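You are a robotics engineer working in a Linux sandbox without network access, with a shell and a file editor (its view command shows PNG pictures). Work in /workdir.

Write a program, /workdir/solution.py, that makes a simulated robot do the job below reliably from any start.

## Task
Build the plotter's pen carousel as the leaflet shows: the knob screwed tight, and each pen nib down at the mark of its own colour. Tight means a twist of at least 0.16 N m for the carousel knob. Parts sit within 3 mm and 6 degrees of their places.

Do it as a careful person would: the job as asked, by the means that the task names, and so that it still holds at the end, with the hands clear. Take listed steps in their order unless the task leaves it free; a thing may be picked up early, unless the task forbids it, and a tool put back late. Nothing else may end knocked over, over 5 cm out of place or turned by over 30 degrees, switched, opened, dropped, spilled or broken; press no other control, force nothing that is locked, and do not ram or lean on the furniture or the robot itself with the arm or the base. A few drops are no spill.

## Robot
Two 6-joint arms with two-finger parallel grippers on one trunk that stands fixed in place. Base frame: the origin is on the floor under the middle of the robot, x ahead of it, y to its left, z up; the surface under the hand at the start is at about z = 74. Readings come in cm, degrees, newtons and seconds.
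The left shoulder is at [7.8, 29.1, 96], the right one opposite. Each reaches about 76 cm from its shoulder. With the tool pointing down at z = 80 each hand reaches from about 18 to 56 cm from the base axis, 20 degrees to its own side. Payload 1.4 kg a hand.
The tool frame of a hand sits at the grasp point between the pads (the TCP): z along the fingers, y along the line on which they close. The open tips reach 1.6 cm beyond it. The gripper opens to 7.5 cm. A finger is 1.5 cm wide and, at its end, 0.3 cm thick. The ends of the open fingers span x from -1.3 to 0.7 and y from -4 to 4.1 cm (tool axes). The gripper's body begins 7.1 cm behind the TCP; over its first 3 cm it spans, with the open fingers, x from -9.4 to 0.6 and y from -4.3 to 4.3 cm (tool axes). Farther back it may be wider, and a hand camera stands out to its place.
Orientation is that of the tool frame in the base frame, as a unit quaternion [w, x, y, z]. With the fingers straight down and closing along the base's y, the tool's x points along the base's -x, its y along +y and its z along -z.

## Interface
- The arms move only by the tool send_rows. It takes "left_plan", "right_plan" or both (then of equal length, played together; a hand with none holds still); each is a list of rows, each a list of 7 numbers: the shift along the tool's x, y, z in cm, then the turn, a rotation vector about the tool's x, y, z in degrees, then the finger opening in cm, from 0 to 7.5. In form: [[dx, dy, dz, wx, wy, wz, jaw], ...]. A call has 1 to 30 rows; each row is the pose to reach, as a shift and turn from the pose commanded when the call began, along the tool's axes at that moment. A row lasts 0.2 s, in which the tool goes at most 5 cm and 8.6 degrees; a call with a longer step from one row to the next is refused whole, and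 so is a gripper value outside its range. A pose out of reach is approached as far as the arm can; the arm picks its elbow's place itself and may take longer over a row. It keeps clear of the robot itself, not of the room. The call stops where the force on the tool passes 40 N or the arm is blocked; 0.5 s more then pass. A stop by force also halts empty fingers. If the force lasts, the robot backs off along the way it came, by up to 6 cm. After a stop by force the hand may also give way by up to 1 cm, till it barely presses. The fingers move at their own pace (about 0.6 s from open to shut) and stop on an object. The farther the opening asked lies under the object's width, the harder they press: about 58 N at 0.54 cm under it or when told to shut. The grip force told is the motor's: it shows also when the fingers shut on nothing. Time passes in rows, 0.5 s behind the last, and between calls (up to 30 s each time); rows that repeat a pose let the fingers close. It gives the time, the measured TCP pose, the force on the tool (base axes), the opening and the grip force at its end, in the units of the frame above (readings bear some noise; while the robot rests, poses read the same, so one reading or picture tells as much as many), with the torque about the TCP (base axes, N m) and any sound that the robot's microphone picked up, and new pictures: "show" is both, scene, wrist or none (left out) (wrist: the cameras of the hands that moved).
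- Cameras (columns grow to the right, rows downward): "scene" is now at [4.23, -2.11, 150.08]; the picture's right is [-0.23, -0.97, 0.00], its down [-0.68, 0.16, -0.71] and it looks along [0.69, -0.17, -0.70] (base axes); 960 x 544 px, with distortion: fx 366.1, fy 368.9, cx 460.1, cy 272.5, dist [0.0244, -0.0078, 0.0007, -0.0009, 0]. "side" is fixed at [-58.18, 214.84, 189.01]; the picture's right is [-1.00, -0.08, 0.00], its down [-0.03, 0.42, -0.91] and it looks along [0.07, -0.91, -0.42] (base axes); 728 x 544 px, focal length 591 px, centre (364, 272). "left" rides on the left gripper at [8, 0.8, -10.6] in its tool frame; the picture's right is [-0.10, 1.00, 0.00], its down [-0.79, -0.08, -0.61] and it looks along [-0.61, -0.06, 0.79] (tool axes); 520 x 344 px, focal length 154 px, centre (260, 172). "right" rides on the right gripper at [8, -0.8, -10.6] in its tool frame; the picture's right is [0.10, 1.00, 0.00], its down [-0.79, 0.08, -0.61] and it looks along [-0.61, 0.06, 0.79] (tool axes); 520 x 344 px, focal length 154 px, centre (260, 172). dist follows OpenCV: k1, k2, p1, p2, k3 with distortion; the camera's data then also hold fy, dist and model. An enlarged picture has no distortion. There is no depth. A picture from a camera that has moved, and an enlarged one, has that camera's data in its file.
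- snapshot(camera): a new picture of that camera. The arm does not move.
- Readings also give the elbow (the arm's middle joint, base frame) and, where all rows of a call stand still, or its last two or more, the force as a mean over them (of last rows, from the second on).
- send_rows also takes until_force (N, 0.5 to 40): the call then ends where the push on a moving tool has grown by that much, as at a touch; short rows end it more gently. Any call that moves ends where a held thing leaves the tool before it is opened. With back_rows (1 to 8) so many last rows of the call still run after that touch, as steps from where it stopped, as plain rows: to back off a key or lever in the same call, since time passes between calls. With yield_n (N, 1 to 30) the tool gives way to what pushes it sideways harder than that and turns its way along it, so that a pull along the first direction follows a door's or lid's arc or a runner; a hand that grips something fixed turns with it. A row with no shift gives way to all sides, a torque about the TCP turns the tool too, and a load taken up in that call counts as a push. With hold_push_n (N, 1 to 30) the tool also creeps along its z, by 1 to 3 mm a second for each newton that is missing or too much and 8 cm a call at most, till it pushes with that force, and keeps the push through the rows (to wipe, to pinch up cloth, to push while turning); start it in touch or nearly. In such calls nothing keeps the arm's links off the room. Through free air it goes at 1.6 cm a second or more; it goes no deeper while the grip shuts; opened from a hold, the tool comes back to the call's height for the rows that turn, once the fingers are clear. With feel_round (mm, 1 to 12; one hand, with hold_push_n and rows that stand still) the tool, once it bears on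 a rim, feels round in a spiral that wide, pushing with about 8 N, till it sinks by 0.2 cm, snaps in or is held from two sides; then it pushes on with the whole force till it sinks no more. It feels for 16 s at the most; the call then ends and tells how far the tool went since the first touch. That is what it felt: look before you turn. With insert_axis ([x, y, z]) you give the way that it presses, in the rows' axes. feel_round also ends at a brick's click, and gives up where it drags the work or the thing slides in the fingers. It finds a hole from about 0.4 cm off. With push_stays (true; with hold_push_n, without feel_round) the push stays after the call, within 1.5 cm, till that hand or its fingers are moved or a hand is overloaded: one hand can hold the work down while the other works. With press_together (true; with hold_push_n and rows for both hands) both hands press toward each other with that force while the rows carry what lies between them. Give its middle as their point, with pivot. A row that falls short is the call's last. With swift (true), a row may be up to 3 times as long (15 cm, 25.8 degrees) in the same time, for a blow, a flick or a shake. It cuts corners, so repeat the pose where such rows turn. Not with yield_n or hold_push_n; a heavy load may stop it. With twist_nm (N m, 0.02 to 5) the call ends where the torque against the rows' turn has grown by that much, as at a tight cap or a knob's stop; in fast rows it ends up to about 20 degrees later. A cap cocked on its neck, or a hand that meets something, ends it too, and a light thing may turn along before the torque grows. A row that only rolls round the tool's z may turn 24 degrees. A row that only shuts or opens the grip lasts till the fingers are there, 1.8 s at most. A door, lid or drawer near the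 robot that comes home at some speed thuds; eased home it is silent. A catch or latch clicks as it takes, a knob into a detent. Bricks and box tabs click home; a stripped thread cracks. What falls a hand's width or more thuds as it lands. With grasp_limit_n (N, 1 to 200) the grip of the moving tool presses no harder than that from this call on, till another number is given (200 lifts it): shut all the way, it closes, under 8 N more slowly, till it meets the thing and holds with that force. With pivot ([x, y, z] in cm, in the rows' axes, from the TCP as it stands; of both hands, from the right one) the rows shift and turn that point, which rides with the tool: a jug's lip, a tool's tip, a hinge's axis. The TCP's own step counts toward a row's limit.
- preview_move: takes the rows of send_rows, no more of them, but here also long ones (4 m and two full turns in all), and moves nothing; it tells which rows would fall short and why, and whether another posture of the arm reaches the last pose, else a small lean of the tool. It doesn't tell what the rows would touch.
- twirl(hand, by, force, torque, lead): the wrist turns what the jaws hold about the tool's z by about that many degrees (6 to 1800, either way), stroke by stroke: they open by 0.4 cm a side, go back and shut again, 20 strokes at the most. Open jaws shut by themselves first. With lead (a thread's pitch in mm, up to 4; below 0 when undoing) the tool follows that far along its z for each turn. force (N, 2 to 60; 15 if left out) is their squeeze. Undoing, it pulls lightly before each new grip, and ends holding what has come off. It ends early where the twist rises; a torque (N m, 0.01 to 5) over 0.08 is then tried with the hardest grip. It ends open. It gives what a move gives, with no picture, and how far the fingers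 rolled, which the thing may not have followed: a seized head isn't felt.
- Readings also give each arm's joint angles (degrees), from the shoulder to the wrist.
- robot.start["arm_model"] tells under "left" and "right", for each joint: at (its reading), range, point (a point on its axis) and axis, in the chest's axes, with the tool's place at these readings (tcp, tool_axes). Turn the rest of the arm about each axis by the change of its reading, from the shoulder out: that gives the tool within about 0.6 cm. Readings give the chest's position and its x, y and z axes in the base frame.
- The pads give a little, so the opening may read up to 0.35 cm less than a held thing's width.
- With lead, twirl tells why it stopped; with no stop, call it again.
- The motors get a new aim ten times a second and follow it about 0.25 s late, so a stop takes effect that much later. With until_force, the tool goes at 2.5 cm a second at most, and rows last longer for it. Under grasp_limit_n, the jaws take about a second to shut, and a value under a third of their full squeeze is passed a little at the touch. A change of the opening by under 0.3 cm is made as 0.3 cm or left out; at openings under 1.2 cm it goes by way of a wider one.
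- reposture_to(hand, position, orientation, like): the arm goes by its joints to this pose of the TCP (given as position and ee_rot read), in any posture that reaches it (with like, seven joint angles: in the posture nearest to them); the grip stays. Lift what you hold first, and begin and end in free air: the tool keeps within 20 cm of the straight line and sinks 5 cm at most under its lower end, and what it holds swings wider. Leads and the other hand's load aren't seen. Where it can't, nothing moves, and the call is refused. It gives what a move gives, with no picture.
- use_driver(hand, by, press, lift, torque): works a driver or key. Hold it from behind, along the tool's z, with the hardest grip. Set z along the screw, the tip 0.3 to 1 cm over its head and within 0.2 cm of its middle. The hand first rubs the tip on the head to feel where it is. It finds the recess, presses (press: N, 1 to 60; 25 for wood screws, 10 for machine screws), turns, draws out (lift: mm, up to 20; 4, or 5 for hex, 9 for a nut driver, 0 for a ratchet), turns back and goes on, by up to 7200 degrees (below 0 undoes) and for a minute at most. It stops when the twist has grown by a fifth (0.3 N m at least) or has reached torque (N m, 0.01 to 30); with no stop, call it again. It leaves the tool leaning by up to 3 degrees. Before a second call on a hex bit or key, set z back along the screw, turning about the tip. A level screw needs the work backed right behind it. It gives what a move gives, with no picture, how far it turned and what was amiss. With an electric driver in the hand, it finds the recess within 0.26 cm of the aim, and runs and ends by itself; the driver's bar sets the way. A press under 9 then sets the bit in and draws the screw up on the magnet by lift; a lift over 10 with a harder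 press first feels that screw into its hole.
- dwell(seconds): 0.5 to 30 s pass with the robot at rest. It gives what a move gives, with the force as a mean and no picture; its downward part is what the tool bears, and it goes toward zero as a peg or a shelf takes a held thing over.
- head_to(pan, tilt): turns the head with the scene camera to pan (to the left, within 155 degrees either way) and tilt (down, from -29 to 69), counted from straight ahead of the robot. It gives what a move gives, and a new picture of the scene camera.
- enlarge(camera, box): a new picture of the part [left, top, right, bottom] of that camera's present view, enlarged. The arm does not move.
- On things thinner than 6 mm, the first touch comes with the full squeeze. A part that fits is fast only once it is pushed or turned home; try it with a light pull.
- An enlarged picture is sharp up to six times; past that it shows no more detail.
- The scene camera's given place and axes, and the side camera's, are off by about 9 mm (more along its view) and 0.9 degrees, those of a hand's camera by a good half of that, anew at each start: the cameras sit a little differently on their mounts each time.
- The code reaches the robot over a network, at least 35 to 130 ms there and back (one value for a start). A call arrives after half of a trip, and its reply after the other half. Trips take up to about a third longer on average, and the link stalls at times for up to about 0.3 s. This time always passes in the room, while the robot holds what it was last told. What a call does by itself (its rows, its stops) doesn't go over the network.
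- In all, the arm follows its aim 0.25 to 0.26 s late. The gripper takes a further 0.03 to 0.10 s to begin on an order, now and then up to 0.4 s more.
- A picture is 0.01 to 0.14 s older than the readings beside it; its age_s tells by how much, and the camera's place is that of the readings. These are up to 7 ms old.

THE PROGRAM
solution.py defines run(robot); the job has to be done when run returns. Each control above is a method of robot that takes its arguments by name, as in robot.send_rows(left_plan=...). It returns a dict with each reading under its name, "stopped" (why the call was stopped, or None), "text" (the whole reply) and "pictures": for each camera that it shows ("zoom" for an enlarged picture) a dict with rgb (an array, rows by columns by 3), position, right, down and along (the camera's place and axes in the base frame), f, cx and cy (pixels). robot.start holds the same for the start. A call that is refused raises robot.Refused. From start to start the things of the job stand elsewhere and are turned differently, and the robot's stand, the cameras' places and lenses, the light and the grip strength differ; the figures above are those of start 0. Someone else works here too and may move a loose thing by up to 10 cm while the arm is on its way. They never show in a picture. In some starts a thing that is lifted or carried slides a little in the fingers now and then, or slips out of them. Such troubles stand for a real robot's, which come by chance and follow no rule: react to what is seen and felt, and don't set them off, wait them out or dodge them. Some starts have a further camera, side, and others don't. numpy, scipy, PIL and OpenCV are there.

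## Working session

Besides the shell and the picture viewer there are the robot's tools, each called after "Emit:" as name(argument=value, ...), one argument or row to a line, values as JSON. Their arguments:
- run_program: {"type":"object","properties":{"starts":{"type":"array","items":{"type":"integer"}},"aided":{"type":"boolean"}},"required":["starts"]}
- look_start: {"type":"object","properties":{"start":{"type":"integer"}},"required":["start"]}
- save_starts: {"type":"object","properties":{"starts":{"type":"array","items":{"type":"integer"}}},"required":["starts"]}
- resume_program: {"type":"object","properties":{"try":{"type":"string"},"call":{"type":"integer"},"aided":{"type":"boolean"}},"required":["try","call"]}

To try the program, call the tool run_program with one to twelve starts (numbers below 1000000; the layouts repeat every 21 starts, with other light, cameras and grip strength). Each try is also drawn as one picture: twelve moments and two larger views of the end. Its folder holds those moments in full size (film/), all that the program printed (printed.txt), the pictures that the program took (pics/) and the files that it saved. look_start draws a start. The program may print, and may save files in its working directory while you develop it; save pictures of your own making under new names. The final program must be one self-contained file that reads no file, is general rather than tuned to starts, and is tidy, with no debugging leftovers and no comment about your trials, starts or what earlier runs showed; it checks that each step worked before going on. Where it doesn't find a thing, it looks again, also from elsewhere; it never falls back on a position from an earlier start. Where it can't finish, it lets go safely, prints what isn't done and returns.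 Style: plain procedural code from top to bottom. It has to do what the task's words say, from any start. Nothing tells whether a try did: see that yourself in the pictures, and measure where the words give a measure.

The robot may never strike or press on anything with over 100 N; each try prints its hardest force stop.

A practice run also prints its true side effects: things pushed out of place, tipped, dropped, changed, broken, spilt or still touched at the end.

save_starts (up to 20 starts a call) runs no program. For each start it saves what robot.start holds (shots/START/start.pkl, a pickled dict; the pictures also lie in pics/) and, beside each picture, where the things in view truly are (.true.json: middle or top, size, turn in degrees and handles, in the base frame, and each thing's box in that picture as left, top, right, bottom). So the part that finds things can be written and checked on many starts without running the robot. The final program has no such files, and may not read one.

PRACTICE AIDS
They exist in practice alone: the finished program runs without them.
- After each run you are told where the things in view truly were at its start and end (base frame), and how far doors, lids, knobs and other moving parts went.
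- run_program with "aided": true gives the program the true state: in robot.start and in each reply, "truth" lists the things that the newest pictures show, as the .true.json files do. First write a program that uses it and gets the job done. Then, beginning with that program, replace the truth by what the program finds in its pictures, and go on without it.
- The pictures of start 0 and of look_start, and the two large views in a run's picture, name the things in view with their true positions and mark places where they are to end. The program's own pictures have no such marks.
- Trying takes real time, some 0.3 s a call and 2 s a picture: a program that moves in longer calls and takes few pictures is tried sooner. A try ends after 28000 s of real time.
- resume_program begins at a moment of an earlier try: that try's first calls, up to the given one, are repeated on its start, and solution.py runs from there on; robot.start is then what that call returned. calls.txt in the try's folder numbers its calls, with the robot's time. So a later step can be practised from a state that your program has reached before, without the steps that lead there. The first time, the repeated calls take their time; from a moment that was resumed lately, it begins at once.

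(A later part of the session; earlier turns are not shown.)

View /workdir/runs/002_start0/z_l1.png

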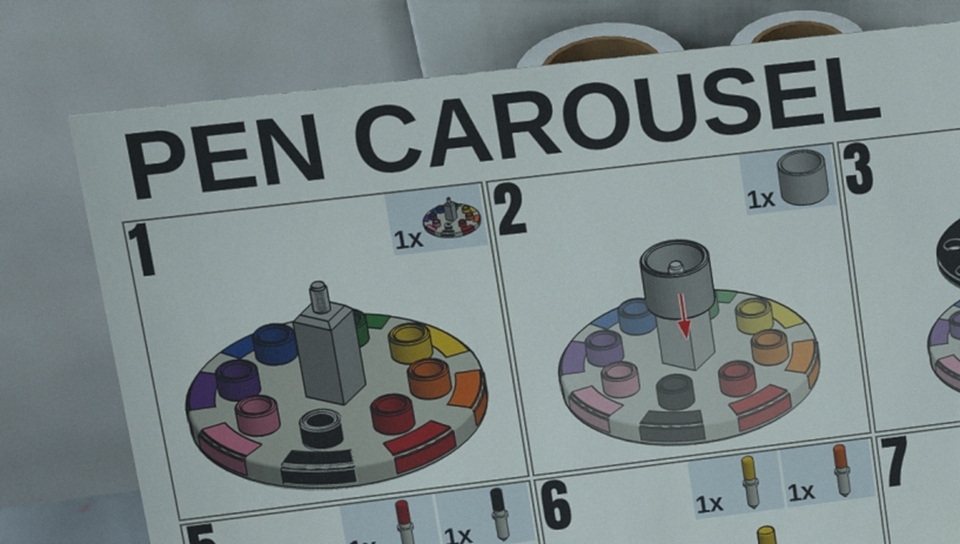

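View /workdir/runs/002_start0/z_l2.png

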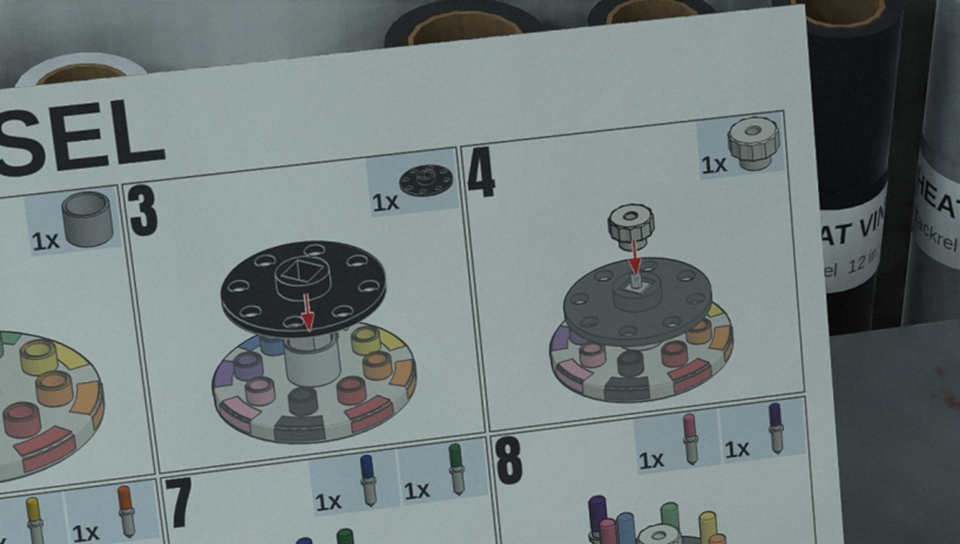

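View /workdir/runs/002_start0/z_l3.png

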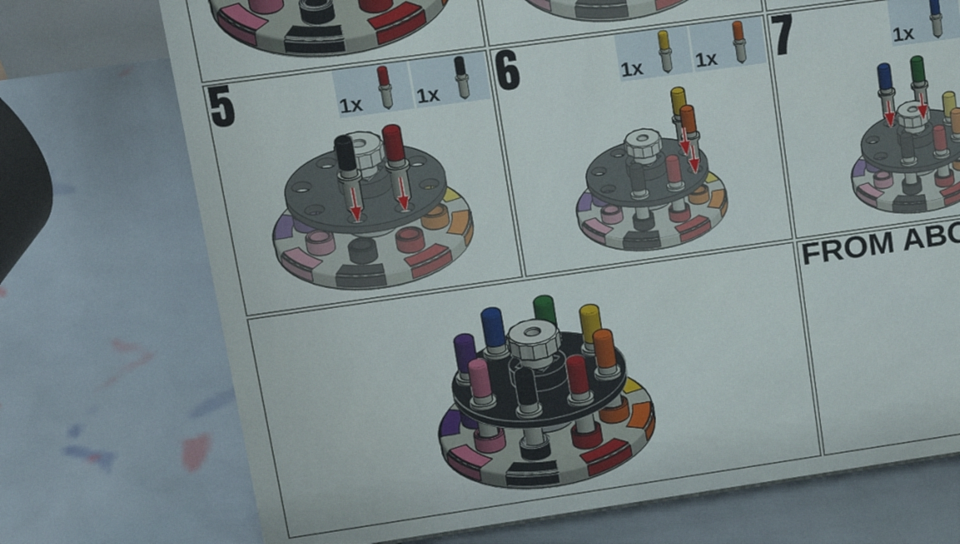

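View /workdir/runs/002_start0/z_l4.png

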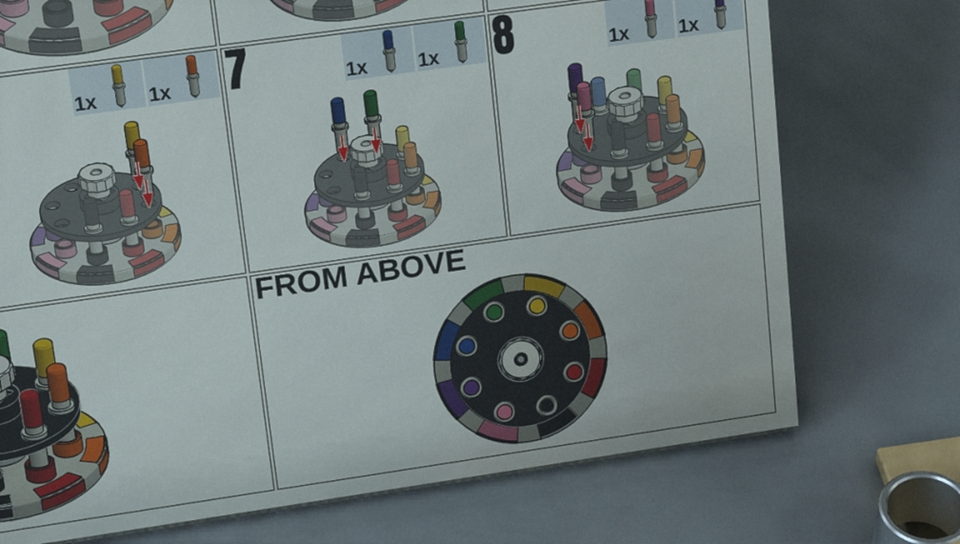

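View /workdir/runs/002_start0/z_base.png

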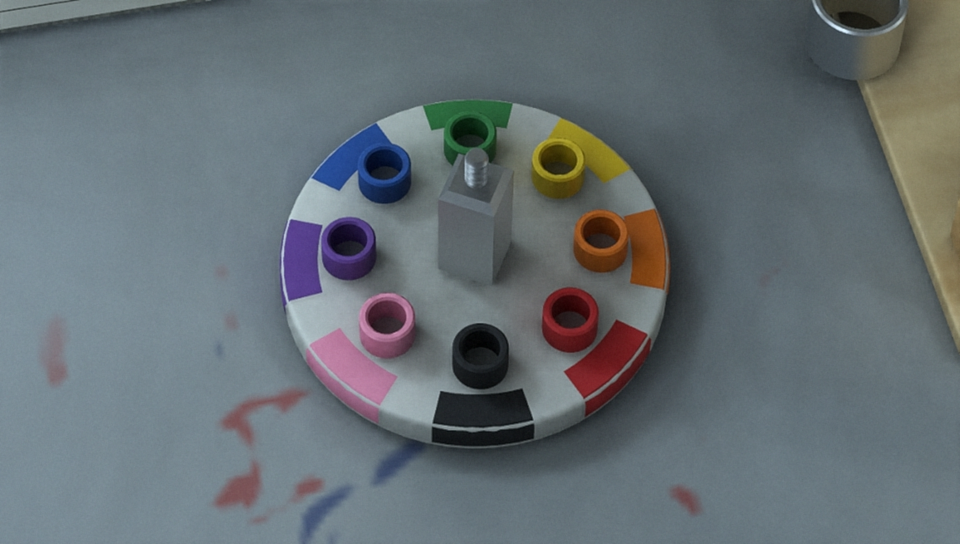

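View /workdir/runs/002_start0/z_kb.png

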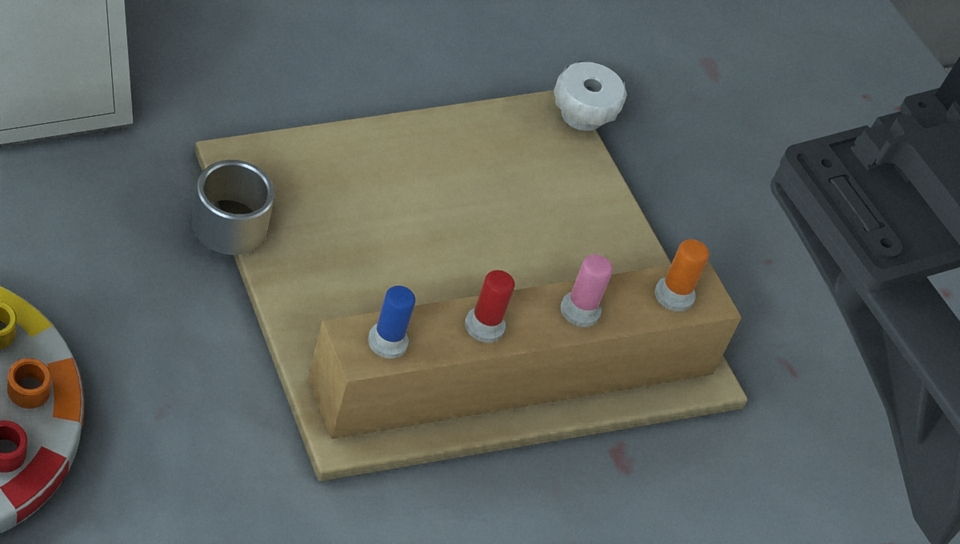

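```bash
cd /workdir; cat shots/1/pics/000_scene.true.json | head -c 1500; echo; cat > tab.py <<'EOF'
import pickle, json, numpy as np
for s in range(20):
    d = pickle.load(open(f'shots/{s}/start.pkl','rb'))
    things={}
    import glob
    for f in glob.glob(f'shots/{s}/pics/*.true.json'):
        t=json.load(open(f))
        if isinstance(t,dict): t=t.get('things',t)
        for x in t: things[x['name']]=x
    print('== start',s, 'L',d['left_position'],'R',d['right_position'],'head',d['head pan, tilt'], list(d['pictures']), 'chest', d['chest position'])
    for n,x in things.items():
        print('    ',n,x.get('centre'),x.get('size'),x.get('yaw'),x.get('tilt'),x.get('foot_top_z'))
EOF
python3 tab.py
```

```text
{"time_s": 0.0, "things": [{"name": "carousel base", "centre": [53.1, -7.4, 77.6], "size": [13.6, 13.6, 7.3], "yaw": -102.0, "tilt": 0, "foot_top_z": [74.0, 81.3], "box": [454, 239, 516, 293]}, {"name": "spacer tube", "centre": [63.8, -33.6, 76.2], "size": [3.6, 3.4, 2.8], "yaw": 115.0, "tilt": 0, "foot_top_z": [74.8, 77.6], "box": [585, 213, 603, 232]}, {"name": "guide disc", "centre": [59.3, 25.0, 75.7], "size": [10.9, 10.9, 1.8], "yaw": 107.0, "tilt": 0, "foot_top_z": [74.8, 76.6], "box": [323, 225, 367, 265]}, {"name": "black carousel pen", "centre": [48.1, 16.8, 79.2], "size": [1.7, 1.7, 6.6], "yaw": -94.0, "tilt": 0, "foot_top_z": [75.9, 82.5], "box": [363, 264, 373, 279]}, {"name": "red carousel pen", "centre": [48.3, -34.8, 79.2], "size": [1.7, 1.7, 6.6], "yaw": -85.0, "tilt": 0, "foot_top_z": [75.9, 82.5], "box": [615, 259, 627, 274]}, {"name": "orange carousel pen", "centre": [49.0, -43.5, 79.2], "size": [1.7, 1.7, 6.6], "yaw": -85.0, "tilt": 0, "foot_top_z": [75.9, 82.5], "box": [657, 256, 670, 270]}, {"name": "yellow carousel pen", "centre": [48.8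, 25.6, 79.2], "size": [1.7, 1.7, 6.6], "yaw": -94.0, "tilt": 0, "foot_top_z": [75.9, 82.5], "box": [321, 263, 331, 277]}, {"name": "green carousel pen", "centre": [47.7, 12.4, 79.2], "size": [1.7, 1.7, 6.6], "yaw": -94.0, "tilt": 0, "foot_top_z": [75.9, 82.5], "box": [386, 265, 395, 280]}, {"name": "blue carousel pen", "centre": [47.9, -30.4, 79.2], "size": [1.7, 1.7, 6.6], "yaw": -85.0, "tilt": 0, "foot_top_z": [75.9, 8
== start 0 L [29.33, 15.88, 102.31] R [28.5, -42.48, 96.78] head [-13.5, 44.5] ['scene', 'right', 'left', 'side'] chest [-0.0, -0.01, 96.0]
     carousel base [52.6, -13.4, 77.6] [13.6, 13.6, 7.3] -123.0 0 [74.0, 81.3]
     spacer tube [59.0, -29.6, 76.2] [3.6, 3.4, 2.8] -98.0 0 [74.8, 77.6]
     guide disc [61.3, 24.2, 75.7] [10.9, 10.9, 1.8] 4.0 0 [74.8, 76.6]
     black carousel pen [46.7, 18.9, 79.2] [1.7, 1.7, 6.6] -96.0 0 [75.9, 82.5]
     red carousel pen [48.2, -36.9, 79.2] [1.7, 1.7, 6.6] -92.0 0 [75.9, 82.5]
     orange carousel pen [47.8, -45.7, 79.2] [1.7, 1.7, 6.6] -92.0 0 [75.9, 82.5]
     yellow carousel pen [47.6, 27.7, 79.2] [1.7, 1.7, 6.6] -96.0 0 [75.9, 82.5]
     green carousel pen [46.3, 14.5, 79.2] [1.7, 1.7, 6.6] -96.0 0 [75.9, 82.5]
     blue carousel pen [48.4, -32.5, 79.2] [1.7, 1.7, 6.6] -92.0 0 [75.9, 82.5]
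     purple carousel pen [47.2, 23.3, 79.2] [1.7, 1.7, 6.6] -96.0 0 [75.9, 82.5]
     pink carousel pen [48.0, -41.3, 79.2] [1.7, 1.7, 6.6] -92.0 0 [75.9, 82.5]
     carousel knob [61.6, -49.2, 76.0] [3.1, 3.1, 2.4] 26.0 0 [74.8, 77.2]
     carousel knob board [54.5, -39.3, 76.6] [20.0, 19.0, 5.2] -92.0 0 [74.0, 79.2]
     carousel disc board [53.3, 20.4, 76.6] [20.0, 19.0, 5.2] -96.0 0 [74.0, 79.2]
     small yellow t-shirt [34.7, 50.8, 77.5] None None None None
== start 1 L [31.65, 23.53, 99.17] R [28.86, -42.26, 96.75] head [-1.1, 56.1] ['scene', 'right', 'left', 'side'] chest [0.0, -0.01, 95.99]
     carousel base [53.1, -7.4, 77.6] [13.6, 13.6, 7.3] -102.0 0 [74.0, 81.3]
     spacer tube [63.8, -33.6, 76.2] [3.6, 3.4, 2.8] 115.0 0 [74.8, 77.6]
     guide disc [59.3, 25.0, 75.7] [10.9, 10.9, 1.8] 107.0 0 [74.8, 76.6]
     black carousel pen [48.1, 16.8, 79.2] [1.7, 1.7, 6.6] -94.0 0 [75.9, 82.5]
     red carousel pen [48.3, -34.8, 79.2] [1.7, 1.7, 6.6] -85.0 0 [75.9, 82.5]
     orange carousel pen [49.0, -43.5, 79.2] [1.7, 1.7, 6.6] -85.0 0 [75.9, 82.5]
     yellow carousel pen [48.8, 25.6, 79.2] [1.7, 1.7, 6.6] -94.0 0 [75.9, 82.5]
     green carousel pen [47.7, 12.4, 79.2] [1.7, 1.7, 6.6] -94.0 0 [75.9, 82.5]
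     blue carousel pen [47.9, -30.4, 79.2] [1.7, 1.7, 6.6] -85.0 0 [75.9, 82.5]
     purple carousel pen [48.4, 21.2, 79.2] [1.7, 1.7, 6.6] -94.0 0 [75.9, 82.5]
     pink carousel pen [48.6, -39.2, 79.2] [1.7, 1.7, 6.6] -85.0 0 [75.9, 82.5]
     carousel knob [55.3, -49.9, 75.2] [3.1, 3.1, 2.4] 55.0 0 [74.0, 76.4]
     carousel disc board [54.6, 18.5, 76.6] [20.0, 19.0, 5.2] -94.0 0 [74.0, 79.2]
     carousel knob board [54.8, -36.4, 76.6] [20.0, 19.0, 5.2] -85.0 0 [74.0, 79.2]
     small yellow t-shirt [34.6, 50.8, 77.5] None None None None
     shirt tote [45.2, 49.5, 77.0] [25.0, 46.0, 6.0] -90.0 0 [74.0, 80.0]
== start 2 L [34.92, 18.55, 96.93] R [28.55, -42.29, 100.04] head [-14.1, 57.5] ['scene', 'right', 'left', 'side'] chest [0.01, 0.01, 96.0]
     carousel base [52.8, -8.9, 77.6] [13.6, 13.6, 7.3] -93.0 0 [74.0, 81.3]
     spacer tube [62.4, -48.8, 76.0] [3.6, 3.4, 2.8] -63.0 24 [73.8, 78.2]
     guide disc [60.6, 13.8, 75.7] [10.9, 10.9, 1.8] -27.0 0 [74.8, 76.6]
     black carousel pen [46.1, 16.3, 79.2] [1.7, 1.7, 6.6] -95.0 0 [75.9, 82.5]
     red carousel pen [48.5, -37.0, 79.2] [1.7, 1.7, 6.6] -85.0 0 [75.9, 82.5]
     orange carousel pen [49.3, -45.8, 79.2] [1.7, 1.7, 6.6] -85.0 0 [75.9, 82.5]
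     yellow carousel pen [46.9, 25.0, 79.2] [1.7, 1.7, 6.6] -95.0 0 [75.9, 82.5]
     green carousel pen [45.6, 11.9, 79.2] [1.7, 1.7, 6.6] -95.0 0 [75.9, 82.5]
     blue carousel pen [48.1, -32.7, 79.2] [1.7, 1.7, 6.6] -85.0 0 [75.9, 82.5]
     purple carousel pen [46.5, 20.7, 79.2] [1.7, 1.7, 6.6] -95.0 0 [75.9, 82.5]
     pink carousel pen [48.9, -41.4, 79.2] [1.7, 1.7, 6.6] -85.0 0 [75.9, 82.5]
     carousel knob [60.8, -42.1, 76.0] [3.1, 3.1, 2.4] -27.0 0 [74.8, 77.2]
     carousel disc board [52.6, 17.9, 76.6] [20.0, 19.0, 5.2] -95.0 0 [74.0, 79.2]
     carousel knob board [55.0, -38.6, 76.6] [20.0, 19.0, 5.2] -85.0 0 [74.0, 79.2]
     small yellow t-shirt [34.6, 50.8, 77.5] None None None None
     shirt tote [45.2, 49.5, 77.0] [25.0, 46.0, 6.0] -90.0 0 [74.0, 80.0]
== start 3 L [30.7, 13.16, 96.92] R [25.29, -46.98, 96.78] head [-9.6, 54.3] ['scene', 'right', 'left', 'side'] chest [-0.01, -0.02, 96.0]
     carousel base [52.8, -20.5, 77.6] [13.6, 13.6, 7.3] -79.0 0 [74.0, 81.3]
     spacer tube [55.7, -38.9, 76.2] [3.6, 3.4, 2.8] -16.0 0 [74.8, 77.6]
     guide disc [59.5, 4.0, 75.7] [10.9, 10.9, 1.8] -56.0 0 [74.8, 76.6]
     black carousel pen [46.7, 5.7, 79.2] [1.7, 1.7, 6.6] -82.0 0 [75.9, 82.5]
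     red carousel pen [46.3, -44.9, 79.2] [1.7, 1.7, 6.6] -91.0 0 [75.9, 82.5]
     orange carousel pen [46.1, -53.7, 79.2] [1.7, 1.7, 6.6] -91.0 0 [75.9, 82.5]
     yellow carousel pen [45.5, 14.4, 79.2] [1.7, 1.7, 6.6] -82.0 0 [75.9, 82.5]
     green carousel pen [47.3, 1.3, 79.2] [1.7, 1.7, 6.6] -82.0 0 [75.9, 82.5]
     blue carousel pen [46.3, -40.5, 79.2] [1.7, 1.7, 6.6] -91.0 0 [75.9, 82.5]
     purple carousel pen [46.1, 10.0, 79.2] [1.7, 1.7, 6.6] -82.0 0 [75.9, 82.5]
     pink carousel pen [46.2, -49.3, 79.2] [1.7, 1.7, 6.6] -91.0 0 [75.9, 82.5]
     carousel knob [63.3, -58.3, 75.4] [3.1, 3.1, 2.4] 84.0 64 [73.2, 77.7]
     carousel disc board [52.7, 8.7, 76.6] [20.0, 19.0, 5.2] -82.0 0 [74.0, 79.2]
     carousel knob board [52.6, -47.2, 76.6] [20.0, 19.0, 5.2] -91.0 0 [74.0, 79.2]
     small yellow t-shirt [34.7, 40.8, 77.5] None None None None
     shirt tote [45.2, 39.5, 77.0] [25.0, 46.0, 6.0] -90.0 0 [74.0, 80.0]
== start 4 L [29.39, 15.77, 101.1] R [27.42, -44.29, 102.38] head [-11.1, 54.7] ['scene', 'right', 'left', 'side'] chest [0.01, -0.01, 95.99]
     carousel base [51.8, -14.7, 77.6] [13.6, 13.6, 7.3] -87.0 0 [74.0, 81.3]
     spacer tube [56.1, -35.4, 76.2] [3.6, 3.4, 2.8] -35.0 0 [74.8, 77.6]
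     guide disc [56.6, 6.9, 75.7] [10.9, 10.9, 1.8] -104.0 0 [74.8, 76.6]
     black carousel pen [47.5, 12.9, 79.2] [1.7, 1.7, 6.6] -92.0 0 [75.9, 82.5]
     red carousel pen [46.9, -40.3, 79.2] [1.7, 1.7, 6.6] -89.0 0 [75.9, 82.5]
     orange carousel pen [47.1, -49.1, 79.2] [1.7, 1.7, 6.6] -89.0 0 [75.9, 82.5]
     yellow carousel pen [47.8, 21.7, 79.2] [1.7, 1.7, 6.6] -92.0 0 [75.9, 82.5]
     green carousel pen [47.3, 8.5, 79.2] [1.7, 1.7, 6.6] -92.0 0 [75.9, 82.5]
     blue carousel pen [46.9, -35.9, 79.2] [1.7, 1.7, 6.6] -89.0 0 [75.9, 82.5]
     purple carousel pen [47.6, 17.3, 79.2] [1.7, 1.7, 6.6] -92.0 0 [75.9, 82.5]
     pink carousel pen [47.0, -44.7, 79.2] [1.7, 1.7, 6.6] -89.0 0 [75.9, 82.5]
     carousel knob [56.7, -48.7, 76.0] [3.1, 3.1, 2.4] 115.0 0 [74.8, 77.2]
     carousel disc board [53.9, 14.9, 76.6] [20.0, 19.0, 5.2] -92.0 0 [74.0, 79.2]
     carousel knob board [53.4, -42.4, 76.6] [20.0, 19.0, 5.2] -89.0 0 [74.0, 79.2]
     small yellow t-shirt [34.7, 45.8, 77.5] None None None None
     shirt tote [45.2, 44.5, 77.0] [25.0, 46.0, 6.0] -90.0 0 [74.0, 80.0]
== start 5 L [25.02, 46.96, 102.38] R [26.93, -45.32, 99.9] head [-10.5, 58.9] ['scene', 'right', 'left', 'side'] chest [-0.01, -0.01, 96.01]
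     carousel base [51.8, -16.2, 77.6] [13.6, 13.6, 7.3] -102.0 0 [74.0, 81.3]
     spacer tube [53.4, -42.8, 76.2] [3.6, 3.4, 2.8] -54.0 0 [74.8, 77.6]
     guide disc [56.0, 8.9, 75.7] [10.9, 10.9, 1.8] -103.0 0 [74.8, 76.6]
     black carousel pen [47.1, 10.7, 79.2] [1.7, 1.7, 6.6] -94.0 0 [75.9, 82.5]
     red carousel pen [45.6, -39.5, 79.2] [1.7, 1.7, 6.6] -80.0 0 [75.9, 82.5]
     orange carousel pen [47.2, -48.1, 79.2] [1.7, 1.7, 6.6] -80.0 0 [75.9, 82.5]
     yellow carousel pen [47.7, 19.5, 79.2] [1.7, 1.7, 6.6] -94.0 0 [75.9, 82.5]
     green carousel pen [46.8, 6.4, 79.2] [1.7, 1.7, 6.6] -94.0 0 [75.9, 82.5]
     blue carousel pen [44.8, -35.2, 79.2] [1.7, 1.7, 6.6] -80.0 0 [75.9, 82.5]
     purple carousel pen [47.4, 15.1, 79.2] [1.7, 1.7, 6.6] -94.0 0 [75.9, 82.5]
     pink carousel pen [46.4, -43.8, 79.2] [1.7, 1.7, 6.6] -80.0 0 [75.9, 82.5]
     carousel knob [61.6, -46.9, 76.0] [3.1, 3.1, 2.4] 116.0 0 [74.8, 77.2]
     small yellow t-shirt [34.7, 45.8, 77.5] None None None None
     carousel knob board [52.3, -40.5, 76.6] [20.0, 19.0, 5.2] -80.0 0 [74.0, 79.2]
     shirt tote [45.2, 44.5, 77.0] [25.0, 46.0, 6.0] -90.0 0 [74.0, 80.0]
     small green t-shirt [55.6, 45.2, 77.6] None None None None
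== start 6 L [33.89, 20.13, 96.92] R [27.72, -43.69, 96.73] head [-6.6, 52.3] ['scene', 'right', 'left', 'side'] chest [-0.01, 0.0, 96.01]
     carousel base [58.1, -14.5, 77.6] [13.6, 13.6, 7.3] -95.0 0 [74.0, 81.3]
     spacer tube [68.8, -37.2, 75.9] [3.6, 3.4, 2.8] 3.0 19 [74.0, 77.8]
     guide disc [61.6, 12.1, 75.7] [10.9, 10.9, 1.8] -74.0 0 [74.8, 76.6]
     black carousel pen [52.0, 15.8, 79.2] [1.7, 1.7, 6.6] -90.0 0 [75.9, 82.5]
     red carousel pen [51.7, -34.5, 79.2] [1.7, 1.7, 6.6] -86.0 0 [75.9, 82.5]
     orange carousel pen [52.3, -43.2, 79.2] [1.7, 1.7, 6.6] -86.0 0 [75.9, 82.5]
     yellow carousel pen [52.0, 24.6, 79.2] [1.7, 1.7, 6.6] -90.0 0 [75.9, 82.5]
     green carousel pen [52.0, 11.4, 79.2] [1.7, 1.7, 6.6] -90.0 0 [75.9, 82.5]
     blue carousel pen [51.4, -30.1, 79.2] [1.7, 1.7, 6.6] -86.0 0 [75.9, 82.5]
     purple carousel pen [52.0, 20.2, 79.2] [1.7, 1.7, 6.6] -90.0 0 [75.9, 82.5]
     pink carousel pen [52.0, -38.9, 79.2] [1.7, 1.7, 6.6] -86.0 0 [75.9, 82.5]
     carousel knob [61.8, -44.3, 76.0] [3.1, 3.1, 2.4] 15.0 0 [74.8, 77.2]
     carousel disc board [58.4, 18.0, 76.6] [20.0, 19.0, 5.2] -90.0 0 [74.0, 79.2]
     carousel knob board [58.2, -36.2, 76.6] [20.0, 19.0, 5.2] -86.0 0 [74.0, 79.2]
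     small yellow t-shirt [39.6, 50.8, 77.5] None None None None
     shirt tote [50.2, 49.5, 77.0] [25.0, 46.0, 6.0] -90.0 0 [74.0, 80.0]
== start 7 L [31.06, 12.22, 96.92] R [25.08, -47.33, 96.91] head [-20.8, 57.5] ['scene', 'right', 'left', 'side'] chest [-0.01, 0.01, 95.99]
     carousel base [52.8, -22.6, 77.6] [13.6, 13.6, 7.3] -73.0 0 [74.0, 81.3]
     spacer tube [58.0, -41.4, 76.2] [3.6, 3.4, 2.8] 143.0 0 [74.8, 77.6]
     guide disc [58.8, 18.3, 75.7] [10.9, 10.9, 1.8] 2.0 0 [74.8, 76.6]
     black carousel pen [48.6, 5.8, 79.2] [1.7, 1.7, 6.6] -85.0 0 [75.9, 82.5]
     red carousel pen [47.1, -48.1, 79.2] [1.7, 1.7, 6.6] -85.0 0 [75.9, 82.5]
     orange carousel pen [47.9, -56.9, 79.2] [1.7, 1.7, 6.6] -85.0 0 [75.9, 82.5]
     yellow carousel pen [47.8, 14.6, 79.2] [1.7, 1.7, 6.6] -85.0 0 [75.9, 82.5]
     green carousel pen [49.0, 1.5, 79.2] [1.7, 1.7, 6.6] -85.0 0 [75.9, 82.5]
     blue carousel pen [46.7, -43.7, 79.2] [1.7, 1.7, 6.6] -85.0 0 [75.9, 82.5]
     purple carousel pen [48.2, 10.2, 79.2] [1.7, 1.7, 6.6] -85.0 0 [75.9, 82.5]
     pink carousel pen [47.5, -52.5, 79.2] [1.7, 1.7, 6.6] -85.0 0 [75.9, 82.5]
     carousel knob [61.8, -53.1, 76.0] [3.1, 3.1, 2.4] 80.0 0 [74.8, 77.2]
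     carousel disc board [54.8, 8.6, 76.6] [20.0, 19.0, 5.2] -85.0 0 [74.0, 79.2]
     carousel knob board [53.6, -49.7, 76.6] [20.0, 19.0, 5.2] -85.0 0 [74.0, 79.2]
     small yellow t-shirt [34.7, 40.8, 77.5] None None None None
     shirt tote [45.2, 39.5, 77.0] [25.0, 46.0, 6.0] -90.0 0 [74.0, 80.0]
== start 8 L [30.45, 13.63, 96.93] R [25.87, -46.63, 96.87] head [-20.2, 52.1] ['scene', 'right', 'left', 'side'] chest [0.01, 0.0, 96.02]
     carousel base [52.2, -19.0, 77.6] [13.6, 13.6, 7.3] -90.0 0 [74.0, 81.3]
     spacer tube [58.6, -49.9, 76.2] [3.6, 3.4, 2.8] 68.0 0 [74.8, 77.6]
     guide disc [58.0, -0.2, 75.7] [10.9, 10.9, 1.8] -60.0 0 [74.8, 76.6]
     black carousel pen [47.6, 6.8, 79.2] [1.7, 1.7, 6.6] -91.0 0 [75.9, 82.5]
     red carousel pen [48.4, -47.5, 79.2] [1.7, 1.7, 6.6] -104.0 0 [75.9, 82.5]
     orange carousel pen [46.3, -56.0, 79.2] [1.7, 1.7, 6.6] -104.0 0 [75.9, 82.5]
     yellow carousel pen [47.7, 15.6, 79.2] [1.7, 1.7, 6.6] -91.0 0 [75.9, 82.5]
     green carousel pen [47.5, 2.4, 79.2] [1.7, 1.7, 6.6] -91.0 0 [75.9, 82.5]
     blue carousel pen [49.4, -43.2, 79.2] [1.7, 1.7, 6.6] -104.0 0 [75.9, 82.5]
     purple carousel pen [47.7, 11.2, 79.2] [1.7, 1.7, 6.6] -91.0 0 [75.9, 82.5]
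     pink carousel pen [47.4, -51.7, 79.2] [1.7, 1.7, 6.6] -104.0 0 [75.9, 82.5]
     carousel knob [59.3, -58.6, 76.0] [3.1, 3.1, 2.4] 33.0 0 [74.8, 77.2]
     carousel disc board [54.0, 8.9, 76.6] [20.0, 19.0, 5.2] -91.0 0 [74.0, 79.2]
     carousel knob board [54.1, -51.1, 76.6] [20.0, 19.0, 5.2] -104.0 0 [74.0, 79.2]
     small yellow t-shirt [34.7, 40.8, 77.5] None None None None
     shirt tote [45.2, 39.5, 77.0] [25.0, 46.0, 6.0] -90.0 0 [74.0, 80.0]
== start 9 L [25.89, 9.03, 102.32] R [25.27, -47.23, 96.84] head [-13.4, 54.8] ['scene', 'right', 'left', 'side'] chest [0.01, 0.01, 95.99]
     carousel base [53.1, -21.5, 77.6] [13.6, 13.6, 7.3] -78.0 0 [74.0, 81.3]
     spacer tube [63.4, -55.6, 75.9] [3.6, 3.4, 2.8] 82.0 17 [74.0, 77.7]
     guide disc [63.5, 5.8, 75.6] [10.9, 10.9, 1.8] 90.0 8 [74.0, 77.3]
     black carousel pen [47.0, 5.8, 79.2] [1.7, 1.7, 6.6] -90.0 0 [75.9, 82.5]
     red carousel pen [47.9, -45.5, 79.2] [1.7, 1.7, 6.6] -102.0 0 [75.9, 82.5]
     orange carousel pen [46.0, -54.1, 79.2] [1.7, 1.7, 6.6] -102.0 0 [75.9, 82.5]
     yellow carousel pen [47.0, 14.6, 79.2] [1.7, 1.7, 6.6] -90.0 0 [75.9, 82.5]
     green carousel pen [47.0, 1.4, 79.2] [1.7, 1.7, 6.6] -90.0 0 [75.9, 82.5]
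     blue carousel pen [48.8, -41.2, 79.2] [1.7, 1.7, 6.6] -102.0 0 [75.9, 82.5]
     purple carousel pen [47.0, 10.2, 79.2] [1.7, 1.7, 6.6] -90.0 0 [75.9, 82.5]
     pink carousel pen [47.0, -49.8, 79.2] [1.7, 1.7, 6.6] -102.0 0 [75.9, 82.5]
     carousel knob [53.9, -50.3, 76.0] [3.1, 3.1, 2.4] 143.0 0 [74.8, 77.2]
     carousel knob board [53.7, -49.1, 76.6] [20.0, 19.0, 5.2] -102.0 0 [74.0, 79.2]
     carousel disc board [53.4, 8.0, 76.6] [20.0, 19.0, 5.2] -90.0 0 [74.0, 79.2]
     small yellow t-shirt [34.7, 40.8, 77.5] None None None None
     shirt tote [45.2, 39.5, 77.0] [25.0, 46.0, 6.0] -90.0 0 [74.0, 80.0]
== start 10 L [34.04, 20.01, 96.95] R [28.7, -42.21, 100.24] head [-6.6, 55.6] ['scene', 'right', 'left', 'side'] chest [-0.02, -0.01, 96.0]
     carousel base [51.9, -7.4, 77.6] [13.6, 13.6, 7.3] -92.0 0 [74.0, 81.3]
     spacer tube [62.6, -47.8, 75.9] [3.6, 3.4, 2.8] -81.0 17 [73.8, 77.9]
     guide disc [60.2, 24.2, 75.7] [10.9, 10.9, 1.8] -47.0 0 [74.8, 76.6]
     black carousel pen [45.8, 15.6, 79.2] [1.7, 1.7, 6.6] -95.0 0 [75.9, 82.5]
     red carousel pen [47.3, -34.7, 79.2] [1.7, 1.7, 6.6] -92.0 0 [75.9, 82.5]
     orange carousel pen [47.0, -43.5, 79.2] [1.7, 1.7, 6.6] -92.0 0 [75.9, 82.5]
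     yellow carousel pen [46.5, 24.3, 79.2] [1.7, 1.7, 6.6] -95.0 0 [75.9, 82.5]
     green carousel pen [45.4, 11.2, 79.2] [1.7, 1.7, 6.6] -95.0 0 [75.9, 82.5]
     blue carousel pen [47.4, -30.3, 79.2] [1.7, 1.7, 6.6] -92.0 0 [75.9, 82.5]
     purple carousel pen [46.2, 20.0, 79.2] [1.7, 1.7, 6.6] -95.0 0 [75.9, 82.5]
     pink carousel pen [47.1, -39.1, 79.2] [1.7, 1.7, 6.6] -92.0 0 [75.9, 82.5]
     carousel knob [58.4, -39.9, 76.0] [3.1, 3.1, 2.4] -44.0 0 [74.8, 77.2]
     carousel disc board [52.4, 17.2, 76.6] [20.0, 19.0, 5.2] -95.0 0 [74.0, 79.2]
     carousel knob board [53.6, -37.1, 76.6] [20.0, 19.0, 5.2] -92.0 0 [74.0, 79.2]
     small yellow t-shirt [34.7, 50.8, 77.5] None None None None
     shirt tote [45.2, 49.5, 77.0] [25.0, 46.0, 6.0] -90.0 0 [74.0, 80.0]
== start 11 L [34.93, 18.69, 96.9] R [27.68, -44.31, 96.85] head [-16.9, 58.2] ['scene', 'right', 'left', 'side'] chest [-0.01, 0.0, 96.0]
     carousel base [52.7, -13.3, 77.6] [13.6, 13.6, 7.3] -86.0 0 [74.0, 81.3]
     spacer tube [54.4, -53.2, 75.9] [3.6, 3.4, 2.8] -22.0 19 [73.9, 78.0]
     guide disc [63.1, 22.7, 75.7] [10.9, 10.9, 1.8] -67.0 0 [74.8, 76.6]
     black carousel pen [49.0, 12.9, 79.2] [1.7, 1.7, 6.6] -88.0 0 [75.9, 82.5]
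     red carousel pen [46.5, -39.5, 79.2] [1.7, 1.7, 6.6] -93.0 0 [75.9, 82.5]
     orange carousel pen [46.1, -48.3, 79.2] [1.7, 1.7, 6.6] -93.0 0 [75.9, 82.5]
     yellow carousel pen [48.7, 21.7, 79.2] [1.7, 1.7, 6.6] -88.0 0 [75.9, 82.5]
     green carousel pen [49.1, 8.5, 79.2] [1.7, 1.7, 6.6] -88.0 0 [75.9, 82.5]
     blue carousel pen [46.7, -35.1, 79.2] [1.7, 1.7, 6.6] -93.0 0 [75.9, 82.5]
     purple carousel pen [48.8, 17.3, 79.2] [1.7, 1.7, 6.6] -88.0 0 [75.9, 82.5]
     pink carousel pen [46.3, -43.9, 79.2] [1.7, 1.7, 6.6] -93.0 0 [75.9, 82.5]
     carousel knob [64.9, -44.9, 75.5] [3.1, 3.1, 2.4] -94.0 90 [73.6, 77.4]
     carousel disc board [55.3, 15.3, 76.6] [20.0, 19.0, 5.2] -88.0 0 [74.0, 79.2]
     carousel knob board [52.8, -42.0, 76.6] [20.0, 19.0, 5.2] -93.0 0 [74.0, 79.2]
     small yellow t-shirt [34.7, 45.8, 77.5] None None None None
     shirt tote [45.2, 44.5, 77.0] [25.0, 46.0, 6.0] -90.0 0 [74.0, 80.0]
== start 12 L [34.08, 20.04, 96.92] R [28.84, -42.17, 101.92] head [-6.1, 55.4] ['scene', 'right', 'left', 'side'] chest [-0.01, -0.0, 96.0]
     carousel base [51.7, -6.8, 77.6] [13.6, 13.6, 7.3] -75.0 0 [74.0, 81.3]
     spacer tube [62.5, -39.1, 76.2] [3.6, 3.4, 2.8] 77.0 0 [74.8, 77.6]
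     guide disc [59.4, 24.0, 75.7] [10.9, 10.9, 1.8] -17.0 0 [74.8, 76.6]
     black carousel pen [47.4, 15.9, 79.2] [1.7, 1.7, 6.6] -93.0 0 [75.9, 82.5]
     red carousel pen [47.0, -36.6, 79.2] [1.7, 1.7, 6.6] -105.0 0 [75.9, 82.5]
     orange carousel pen [44.8, -45.1, 79.2] [1.7, 1.7, 6.6] -105.0 0 [75.9, 82.5]
     yellow carousel pen [47.8, 24.7, 79.2] [1.7, 1.7, 6.6] -93.0 0 [75.9, 82.5]
     green carousel pen [47.2, 11.5, 79.2] [1.7, 1.7, 6.6] -93.0 0 [75.9, 82.5]
     blue carousel pen [48.2, -32.3, 79.2] [1.7, 1.7, 6.6] -105.0 0 [75.9, 82.5]
     purple carousel pen [47.6, 20.3, 79.2] [1.7, 1.7, 6.6] -93.0 0 [75.9, 82.5]
     pink carousel pen [45.9, -40.9, 79.2] [1.7, 1.7, 6.6] -105.0 0 [75.9, 82.5]
     carousel knob [58.9, -46.8, 76.0] [3.1, 3.1, 2.4] 5.0 0 [74.8, 77.2]
     carousel disc board [53.9, 17.8, 76.6] [20.0, 19.0, 5.2] -93.0 0 [74.0, 79.2]
     carousel knob board [52.7, -40.3, 76.6] [20.0, 19.0, 5.2] -105.0 0 [74.0, 79.2]
     small yellow t-shirt [34.7, 50.8, 77.5] None None None None
     shirt tote [45.2, 49.5, 77.0] [25.0, 46.0, 6.0] -90.0 0 [74.0, 80.0]
== start 13 L [30.02, 14.51, 102.3] R [26.86, -45.33, 96.92] head [-21.8, 55.5] ['scene', 'right', 'left', 'side'] chest [-0.01, 0.01, 96.0]
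     carousel base [56.7, -16.3, 77.6] [13.6, 13.6, 7.3] -95.0 0 [74.0, 81.3]
     spacer tube [68.3, -52.9, 75.8] [3.6, 3.4, 2.8] 73.0 16 [73.8, 77.9]
     guide disc [67.5, 7.5, 75.7] [10.9, 10.9, 1.8] 15.0 0 [74.8, 76.6]
     black carousel pen [52.0, 10.8, 79.2] [1.7, 1.7, 6.6] -90.0 0 [75.9, 82.5]
     red carousel pen [52.6, -39.7, 79.2] [1.7, 1.7, 6.6] -91.0 0 [75.9, 82.5]
     orange carousel pen [52.5, -48.5, 79.2] [1.7, 1.7, 6.6] -91.0 0 [75.9, 82.5]
     yellow carousel pen [52.0, 19.6, 79.2] [1.7, 1.7, 6.6] -90.0 0 [75.9, 82.5]
     green carousel pen [52.0, 6.4, 79.2] [1.7, 1.7, 6.6] -90.0 0 [75.9, 82.5]
     blue carousel pen [52.7, -35.3, 79.2] [1.7, 1.7, 6.6] -91.0 0 [75.9, 82.5]
     purple carousel pen [52.0, 15.2, 79.2] [1.7, 1.7, 6.6] -90.0 0 [75.9, 82.5]
     pink carousel pen [52.6, -44.1, 79.2] [1.7, 1.7, 6.6] -91.0 0 [75.9, 82.5]
     carousel knob [58.6, -53.8, 75.2] [3.1, 3.1, 2.4] -172.0 0 [74.0, 76.4]
     carousel knob board [59.0, -42.0, 76.6] [20.0, 19.0, 5.2] -91.0 0 [74.0, 79.2]
     carousel disc board [58.4, 13.0, 76.6] [20.0, 19.0, 5.2] -90.0 0 [74.0, 79.2]
     small yellow t-shirt [39.7, 45.8, 77.5] None None None None
== start 14 L [29.03, 16.47, 100.36] R [28.13, -43.68, 96.84] head [-9.7, 54.8] ['scene', 'right', 'left', 'side'] chest [-0.0, 0.0, 95.99]
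     carousel base [51.8, -13.1, 77.6] [13.6, 13.6, 7.3] -82.0 0 [74.0, 81.3]
     spacer tube [55.1, -34.0, 76.2] [3.6, 3.4, 2.8] -74.0 0 [74.8, 77.6]
     guide disc [63.7, 23.9, 75.7] [10.9, 10.9, 1.8] 142.0 0 [74.8, 76.6]
     black carousel pen [47.6, 15.4, 79.2] [1.7, 1.7, 6.6] -93.0 0 [75.9, 82.5]
     red carousel pen [47.7, -37.0, 79.2] [1.7, 1.7, 6.6] -85.0 0 [75.9, 82.5]
     orange carousel pen [48.5, -45.8, 79.2] [1.7, 1.7, 6.6] -85.0 0 [75.9, 82.5]
     yellow carousel pen [48.0, 24.2, 79.2] [1.7, 1.7, 6.6] -93.0 0 [75.9, 82.5]
     green carousel pen [47.4, 11.0, 79.2] [1.7, 1.7, 6.6] -93.0 0 [75.9, 82.5]
     blue carousel pen [47.3, -32.6, 79.2] [1.7, 1.7, 6.6] -85.0 0 [75.9, 82.5]
     purple carousel pen [47.8, 19.8, 79.2] [1.7, 1.7, 6.6] -93.0 0 [75.9, 82.5]
     pink carousel pen [48.1, -41.4, 79.2] [1.7, 1.7, 6.6] -85.0 0 [75.9, 82.5]
     carousel knob [58.5, -40.3, 76.0] [3.1, 3.1, 2.4] 130.0 0 [74.8, 77.2]
     carousel knob board [54.3, -38.6, 76.6] [20.0, 19.0, 5.2] -85.0 0 [74.0, 79.2]
     carousel disc board [54.1, 17.3, 76.6] [20.0, 19.0, 5.2] -93.0 0 [74.0, 79.2]
     small yellow t-shirt [34.7, 50.8, 77.5] None None None None
     shirt tote [45.2, 49.5, 77.0] [25.0, 46.0, 6.0] -90.0 0 [74.0, 80.0]
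== start 15 L [29.72, 15.23, 96.94] R [27.14, -44.88, 96.69] head [-11.0, 54.8] ['scene', 'right', 'left', 'side'] chest [-0.0, -0.01, 95.99]
     carousel base [52.5, -14.1, 77.6] [13.6, 13.6, 7.3] -120.0 0 [74.0, 81.3]
     spacer tube [56.8, -40.8, 76.2] [3.6, 3.4, 2.8] -24.0 0 [74.8, 77.6]
     guide disc [63.1, 19.7, 75.7] [10.9, 10.9, 1.8] 158.0 0 [74.8, 76.6]
     black carousel pen [47.1, 10.7, 79.2] [1.7, 1.7, 6.6] -93.0 0 [75.9, 82.5]
     red carousel pen [47.2, -40.0, 79.2] [1.7, 1.7, 6.6] -91.0 0 [75.9, 82.5]
     orange carousel pen [47.1, -48.8, 79.2] [1.7, 1.7, 6.6] -91.0 0 [75.9, 82.5]
     yellow carousel pen [47.5, 19.5, 79.2] [1.7, 1.7, 6.6] -93.0 0 [75.9, 82.5]
     green carousel pen [46.9, 6.3, 79.2] [1.7, 1.7, 6.6] -93.0 0 [75.9, 82.5]
     blue carousel pen [47.3, -35.6, 79.2] [1.7, 1.7, 6.6] -91.0 0 [75.9, 82.5]
     purple carousel pen [47.3, 15.1, 79.2] [1.7, 1.7, 6.6] -93.0 0 [75.9, 82.5]
     pink carousel pen [47.1, -44.4, 79.2] [1.7, 1.7, 6.6] -91.0 0 [75.9, 82.5]
     carousel knob [54.0, -50.9, 76.0] [3.1, 3.1, 2.4] -157.0 0 [74.8, 77.2]
     carousel disc board [53.6, 12.6, 76.6] [20.0, 19.0, 5.2] -93.0 0 [74.0, 79.2]
     carousel knob board [53.6, -42.2, 76.6] [20.0, 19.0, 5.2] -91.0 0 [74.0, 79.2]
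     small yellow t-shirt [34.7, 45.8, 77.5] None None None None
     shirt tote [45.2, 44.5, 77.0] [25.0, 46.0, 6.0] -90.0 0 [74.0, 80.0]
== start 16 L [34.88, 23.33, 96.92] R [26.86, -5.15, 96.92] head [-15.4, 52.4] ['scene', 'right', 'left', 'side'] chest [0.01, -0.01, 95.97]
     carousel base [57.1, -14.3, 77.6] [13.6, 13.6, 7.3] -55.0 0 [74.0, 81.3]
     spacer tube [68.8, -38.1, 76.0] [3.6, 3.4, 2.8] 159.0 25 [73.7, 78.3]
     guide disc [68.5, 24.3, 75.6] [10.9, 10.9, 1.8] 175.0 7 [73.9, 77.3]
     black carousel pen [52.4, 17.5, 79.2] [1.7, 1.7, 6.6] -81.0 0 [75.9, 82.5]
     red carousel pen [51.9, -37.3, 79.2] [1.7, 1.7, 6.6] -80.0 0 [75.9, 82.5]
     orange carousel pen [53.3, -46.0, 79.2] [1.7, 1.7, 6.6] -80.0 0 [75.9, 82.5]
     yellow carousel pen [51.0, 26.2, 79.2] [1.7, 1.7, 6.6] -81.0 0 [75.9, 82.5]
     green carousel pen [53.1, 13.1, 79.2] [1.7, 1.7, 6.6] -81.0 0 [75.9, 82.5]
     blue carousel pen [51.1, -33.0, 79.2] [1.7, 1.7, 6.6] -80.0 0 [75.9, 82.5]
     purple carousel pen [51.7, 21.8, 79.2] [1.7, 1.7, 6.6] -81.0 0 [75.9, 82.5]
     pink carousel pen [52.6, -41.6, 79.2] [1.7, 1.7, 6.6] -80.0 0 [75.9, 82.5]
     carousel knob [65.8, -44.4, 76.0] [3.1, 3.1, 2.4] -5.0 0 [74.8, 77.2]
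     carousel disc board [58.4, 20.6, 76.6] [20.0, 19.0, 5.2] -81.0 0 [74.0, 79.2]
     small yellow t-shirt [39.7, 50.8, 77.5] None None None None
     shirt tote [50.2, 49.5, 77.0] [25.0, 46.0, 6.0] -90.0 0 [74.0, 80.0]
     small green t-shirt [60.6, 50.2, 77.6] None None None None
== start 17 L [32.62, 22.35, 99.64] R [27.58, -44.09, 96.79] head [-25.4, 55.7] ['scene', 'right', 'left', 'side'] chest [-0.01, 0.01, 96.0]
     carousel base [57.3, -10.7, 77.6] [13.6, 13.6, 7.3] -101.0 0 [74.0, 81.3]
     spacer tube [59.4, -44.6, 76.2] [3.6, 3.4, 2.8] -113.0 0 [74.8, 77.6]
     guide disc [59.9, 5.8, 75.7] [10.9, 10.9, 1.8] -6.0 0 [74.8, 76.6]
     black carousel pen [51.8, 12.4, 79.2] [1.7, 1.7, 6.6] -99.0 0 [75.9, 82.5]
     red carousel pen [50.6, -42.2, 79.2] [1.7, 1.7, 6.6] -78.0 0 [75.9, 82.5]
     orange carousel pen [52.4, -50.8, 79.2] [1.7, 1.7, 6.6] -78.0 0 [75.9, 82.5]
     yellow carousel pen [53.2, 21.1, 79.2] [1.7, 1.7, 6.6] -99.0 0 [75.9, 82.5]
     green carousel pen [51.1, 8.1, 79.2] [1.7, 1.7, 6.6] -99.0 0 [75.9, 82.5]
     blue carousel pen [49.7, -37.9, 79.2] [1.7, 1.7, 6.6] -78.0 0 [75.9, 82.5]
     purple carousel pen [52.5, 16.8, 79.2] [1.7, 1.7, 6.6] -99.0 0 [75.9, 82.5]
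     pink carousel pen [51.5, -46.5, 79.2] [1.7, 1.7, 6.6] -78.0 0 [75.9, 82.5]
     carousel knob [68.0, -50.2, 76.0] [3.1, 3.1, 2.4] -48.0 0 [74.8, 77.2]
     small yellow t-shirt [39.7, 45.8, 77.5] None None None None
     carousel knob board [57.3, -43.1, 76.6] [20.0, 19.0, 5.2] -78.0 0 [74.0, 79.2]
     carousel disc board [58.4, 13.5, 76.6] [20.0, 19.0, 5.2] -99.0 0 [74.0, 79.2]
     shirt tote [50.2, 44.5, 77.0] [25.0, 46.0, 6.0] -90.0 0 [74.0, 80.0]
== start 18 L [32.06, 23.1, 101.3] R [29.57, -40.56, 99.19] head [-7.7, 54.0] ['scene', 'right', 'left', 'side'] chest [0.0, -0.01, 96.01]
     carousel base [56.9, -3.8, 77.6] [13.6, 13.6, 7.3] -98.0 0 [74.0, 81.3]
     spacer tube [64.6, -25.5, 76.2] [3.6, 3.4, 2.8] -117.0 0 [74.8, 77.6]
     guide disc [64.9, 19.5, 75.7] [10.9, 10.9, 1.8] -62.0 0 [74.8, 76.6]
     black carousel pen [53.2, 22.4, 79.2] [1.7, 1.7, 6.6] -88.0 0 [75.9, 82.5]
     red carousel pen [51.9, -32.6, 79.2] [1.7, 1.7, 6.6] -88.0 0 [75.9, 82.5]
     orange carousel pen [52.2, -41.4, 79.2] [1.7, 1.7, 6.6] -88.0 0 [75.9, 82.5]
     yellow carousel pen [52.9, 31.2, 79.2] [1.7, 1.7, 6.6] -88.0 0 [75.9, 82.5]
     green carousel pen [53.3, 18.0, 79.2] [1.7, 1.7, 6.6] -88.0 0 [75.9, 82.5]
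     blue carousel pen [51.8, -28.2, 79.2] [1.7, 1.7, 6.6] -88.0 0 [75.9, 82.5]
     purple carousel pen [53.0, 26.8, 79.2] [1.7, 1.7, 6.6] -88.0 0 [75.9, 82.5]
     pink carousel pen [52.0, -37.0, 79.2] [1.7, 1.7, 6.6] -88.0 0 [75.9, 82.5]
     carousel knob [59.4, -35.3, 76.0] [3.1, 3.1, 2.4] -153.0 0 [74.8, 77.2]
     carousel knob board [58.4, -34.6, 76.6] [20.0, 19.0, 5.2] -88.0 0 [74.0, 79.2]
     carousel disc board [59.5, 24.9, 76.6] [20.0, 19.0, 5.2] -88.0 0 [74.0, 79.2]
     small yellow t-shirt [39.7, 55.8, 77.5] None None None None
     shirt tote [50.2, 54.5, 77.0] [25.0, 46.0, 6.0] -90.0 0 [74.0, 80.0]
== start 19 L [29.7, 15.16, 101.8] R [28.33, -42.92, 101.69] head [-3.7, 52.8] ['scene', 'right', 'left', 'side'] chest [-0.01, -0.0, 96.0]
     carousel base [57.2, -9.3, 77.6] [13.6, 13.6, 7.3] -105.0 0 [74.0, 81.3]
     spacer tube [61.9, -30.6, 76.2] [3.6, 3.4, 2.8] -81.0 0 [74.8, 77.6]
     guide disc [62.0, 13.2, 75.7] [10.9, 10.9, 1.8] 5.0 0 [74.8, 76.6]
     black carousel pen [52.0, 15.8, 79.2] [1.7, 1.7, 6.6] -90.0 0 [75.9, 82.5]
     red carousel pen [52.8, -37.5, 79.2] [1.7, 1.7, 6.6] -89.0 0 [75.9, 82.5]
     orange carousel pen [53.0, -46.3, 79.2] [1.7, 1.7, 6.6] -89.0 0 [75.9, 82.5]
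     yellow carousel pen [52.0, 24.6, 79.2] [1.7, 1.7, 6.6] -90.0 0 [75.9, 82.5]
     green carousel pen [52.0, 11.4, 79.2] [1.7, 1.7, 6.6] -90.0 0 [75.9, 82.5]
     blue carousel pen [52.7, -33.1, 79.2] [1.7, 1.7, 6.6] -89.0 0 [75.9, 82.5]
     purple carousel pen [52.0, 20.2, 79.2] [1.7, 1.7, 6.6] -90.0 0 [75.9, 82.5]
     pink carousel pen [52.9, -41.9, 79.2] [1.7, 1.7, 6.6] -89.0 0 [75.9, 82.5]
     carousel knob [59.5, -47.0, 76.0] [3.1, 3.1, 2.4] -4.0 0 [74.8, 77.2]
     carousel disc board [58.4, 18.0, 76.6] [20.0, 19.0, 5.2] -90.0 0 [74.0, 79.2]
     carousel knob board [59.3, -39.5, 76.6] [20.0, 19.0, 5.2] -89.0 0 [74.0, 79.2]
     small yellow t-shirt [39.7, 50.8, 77.5] None None None None
```

```bash
cd /workdir; cat > mont.py <<'EOF'
import pickle, numpy as np
from PIL import Image
for g in range(0,20,4):
    ims=[pickle.load(open(f'shots/{s}/start.pkl','rb'))['pictures']['scene']['rgb'] for s in range(g,g+4)]
    m=np.vstack([np.hstack(ims[:2]),np.hstack(ims[2:])])
    Image.fromarray(m).save(f'pics/m{g}.png')
EOF
python3 mont.py
```

```text
(no output)
```

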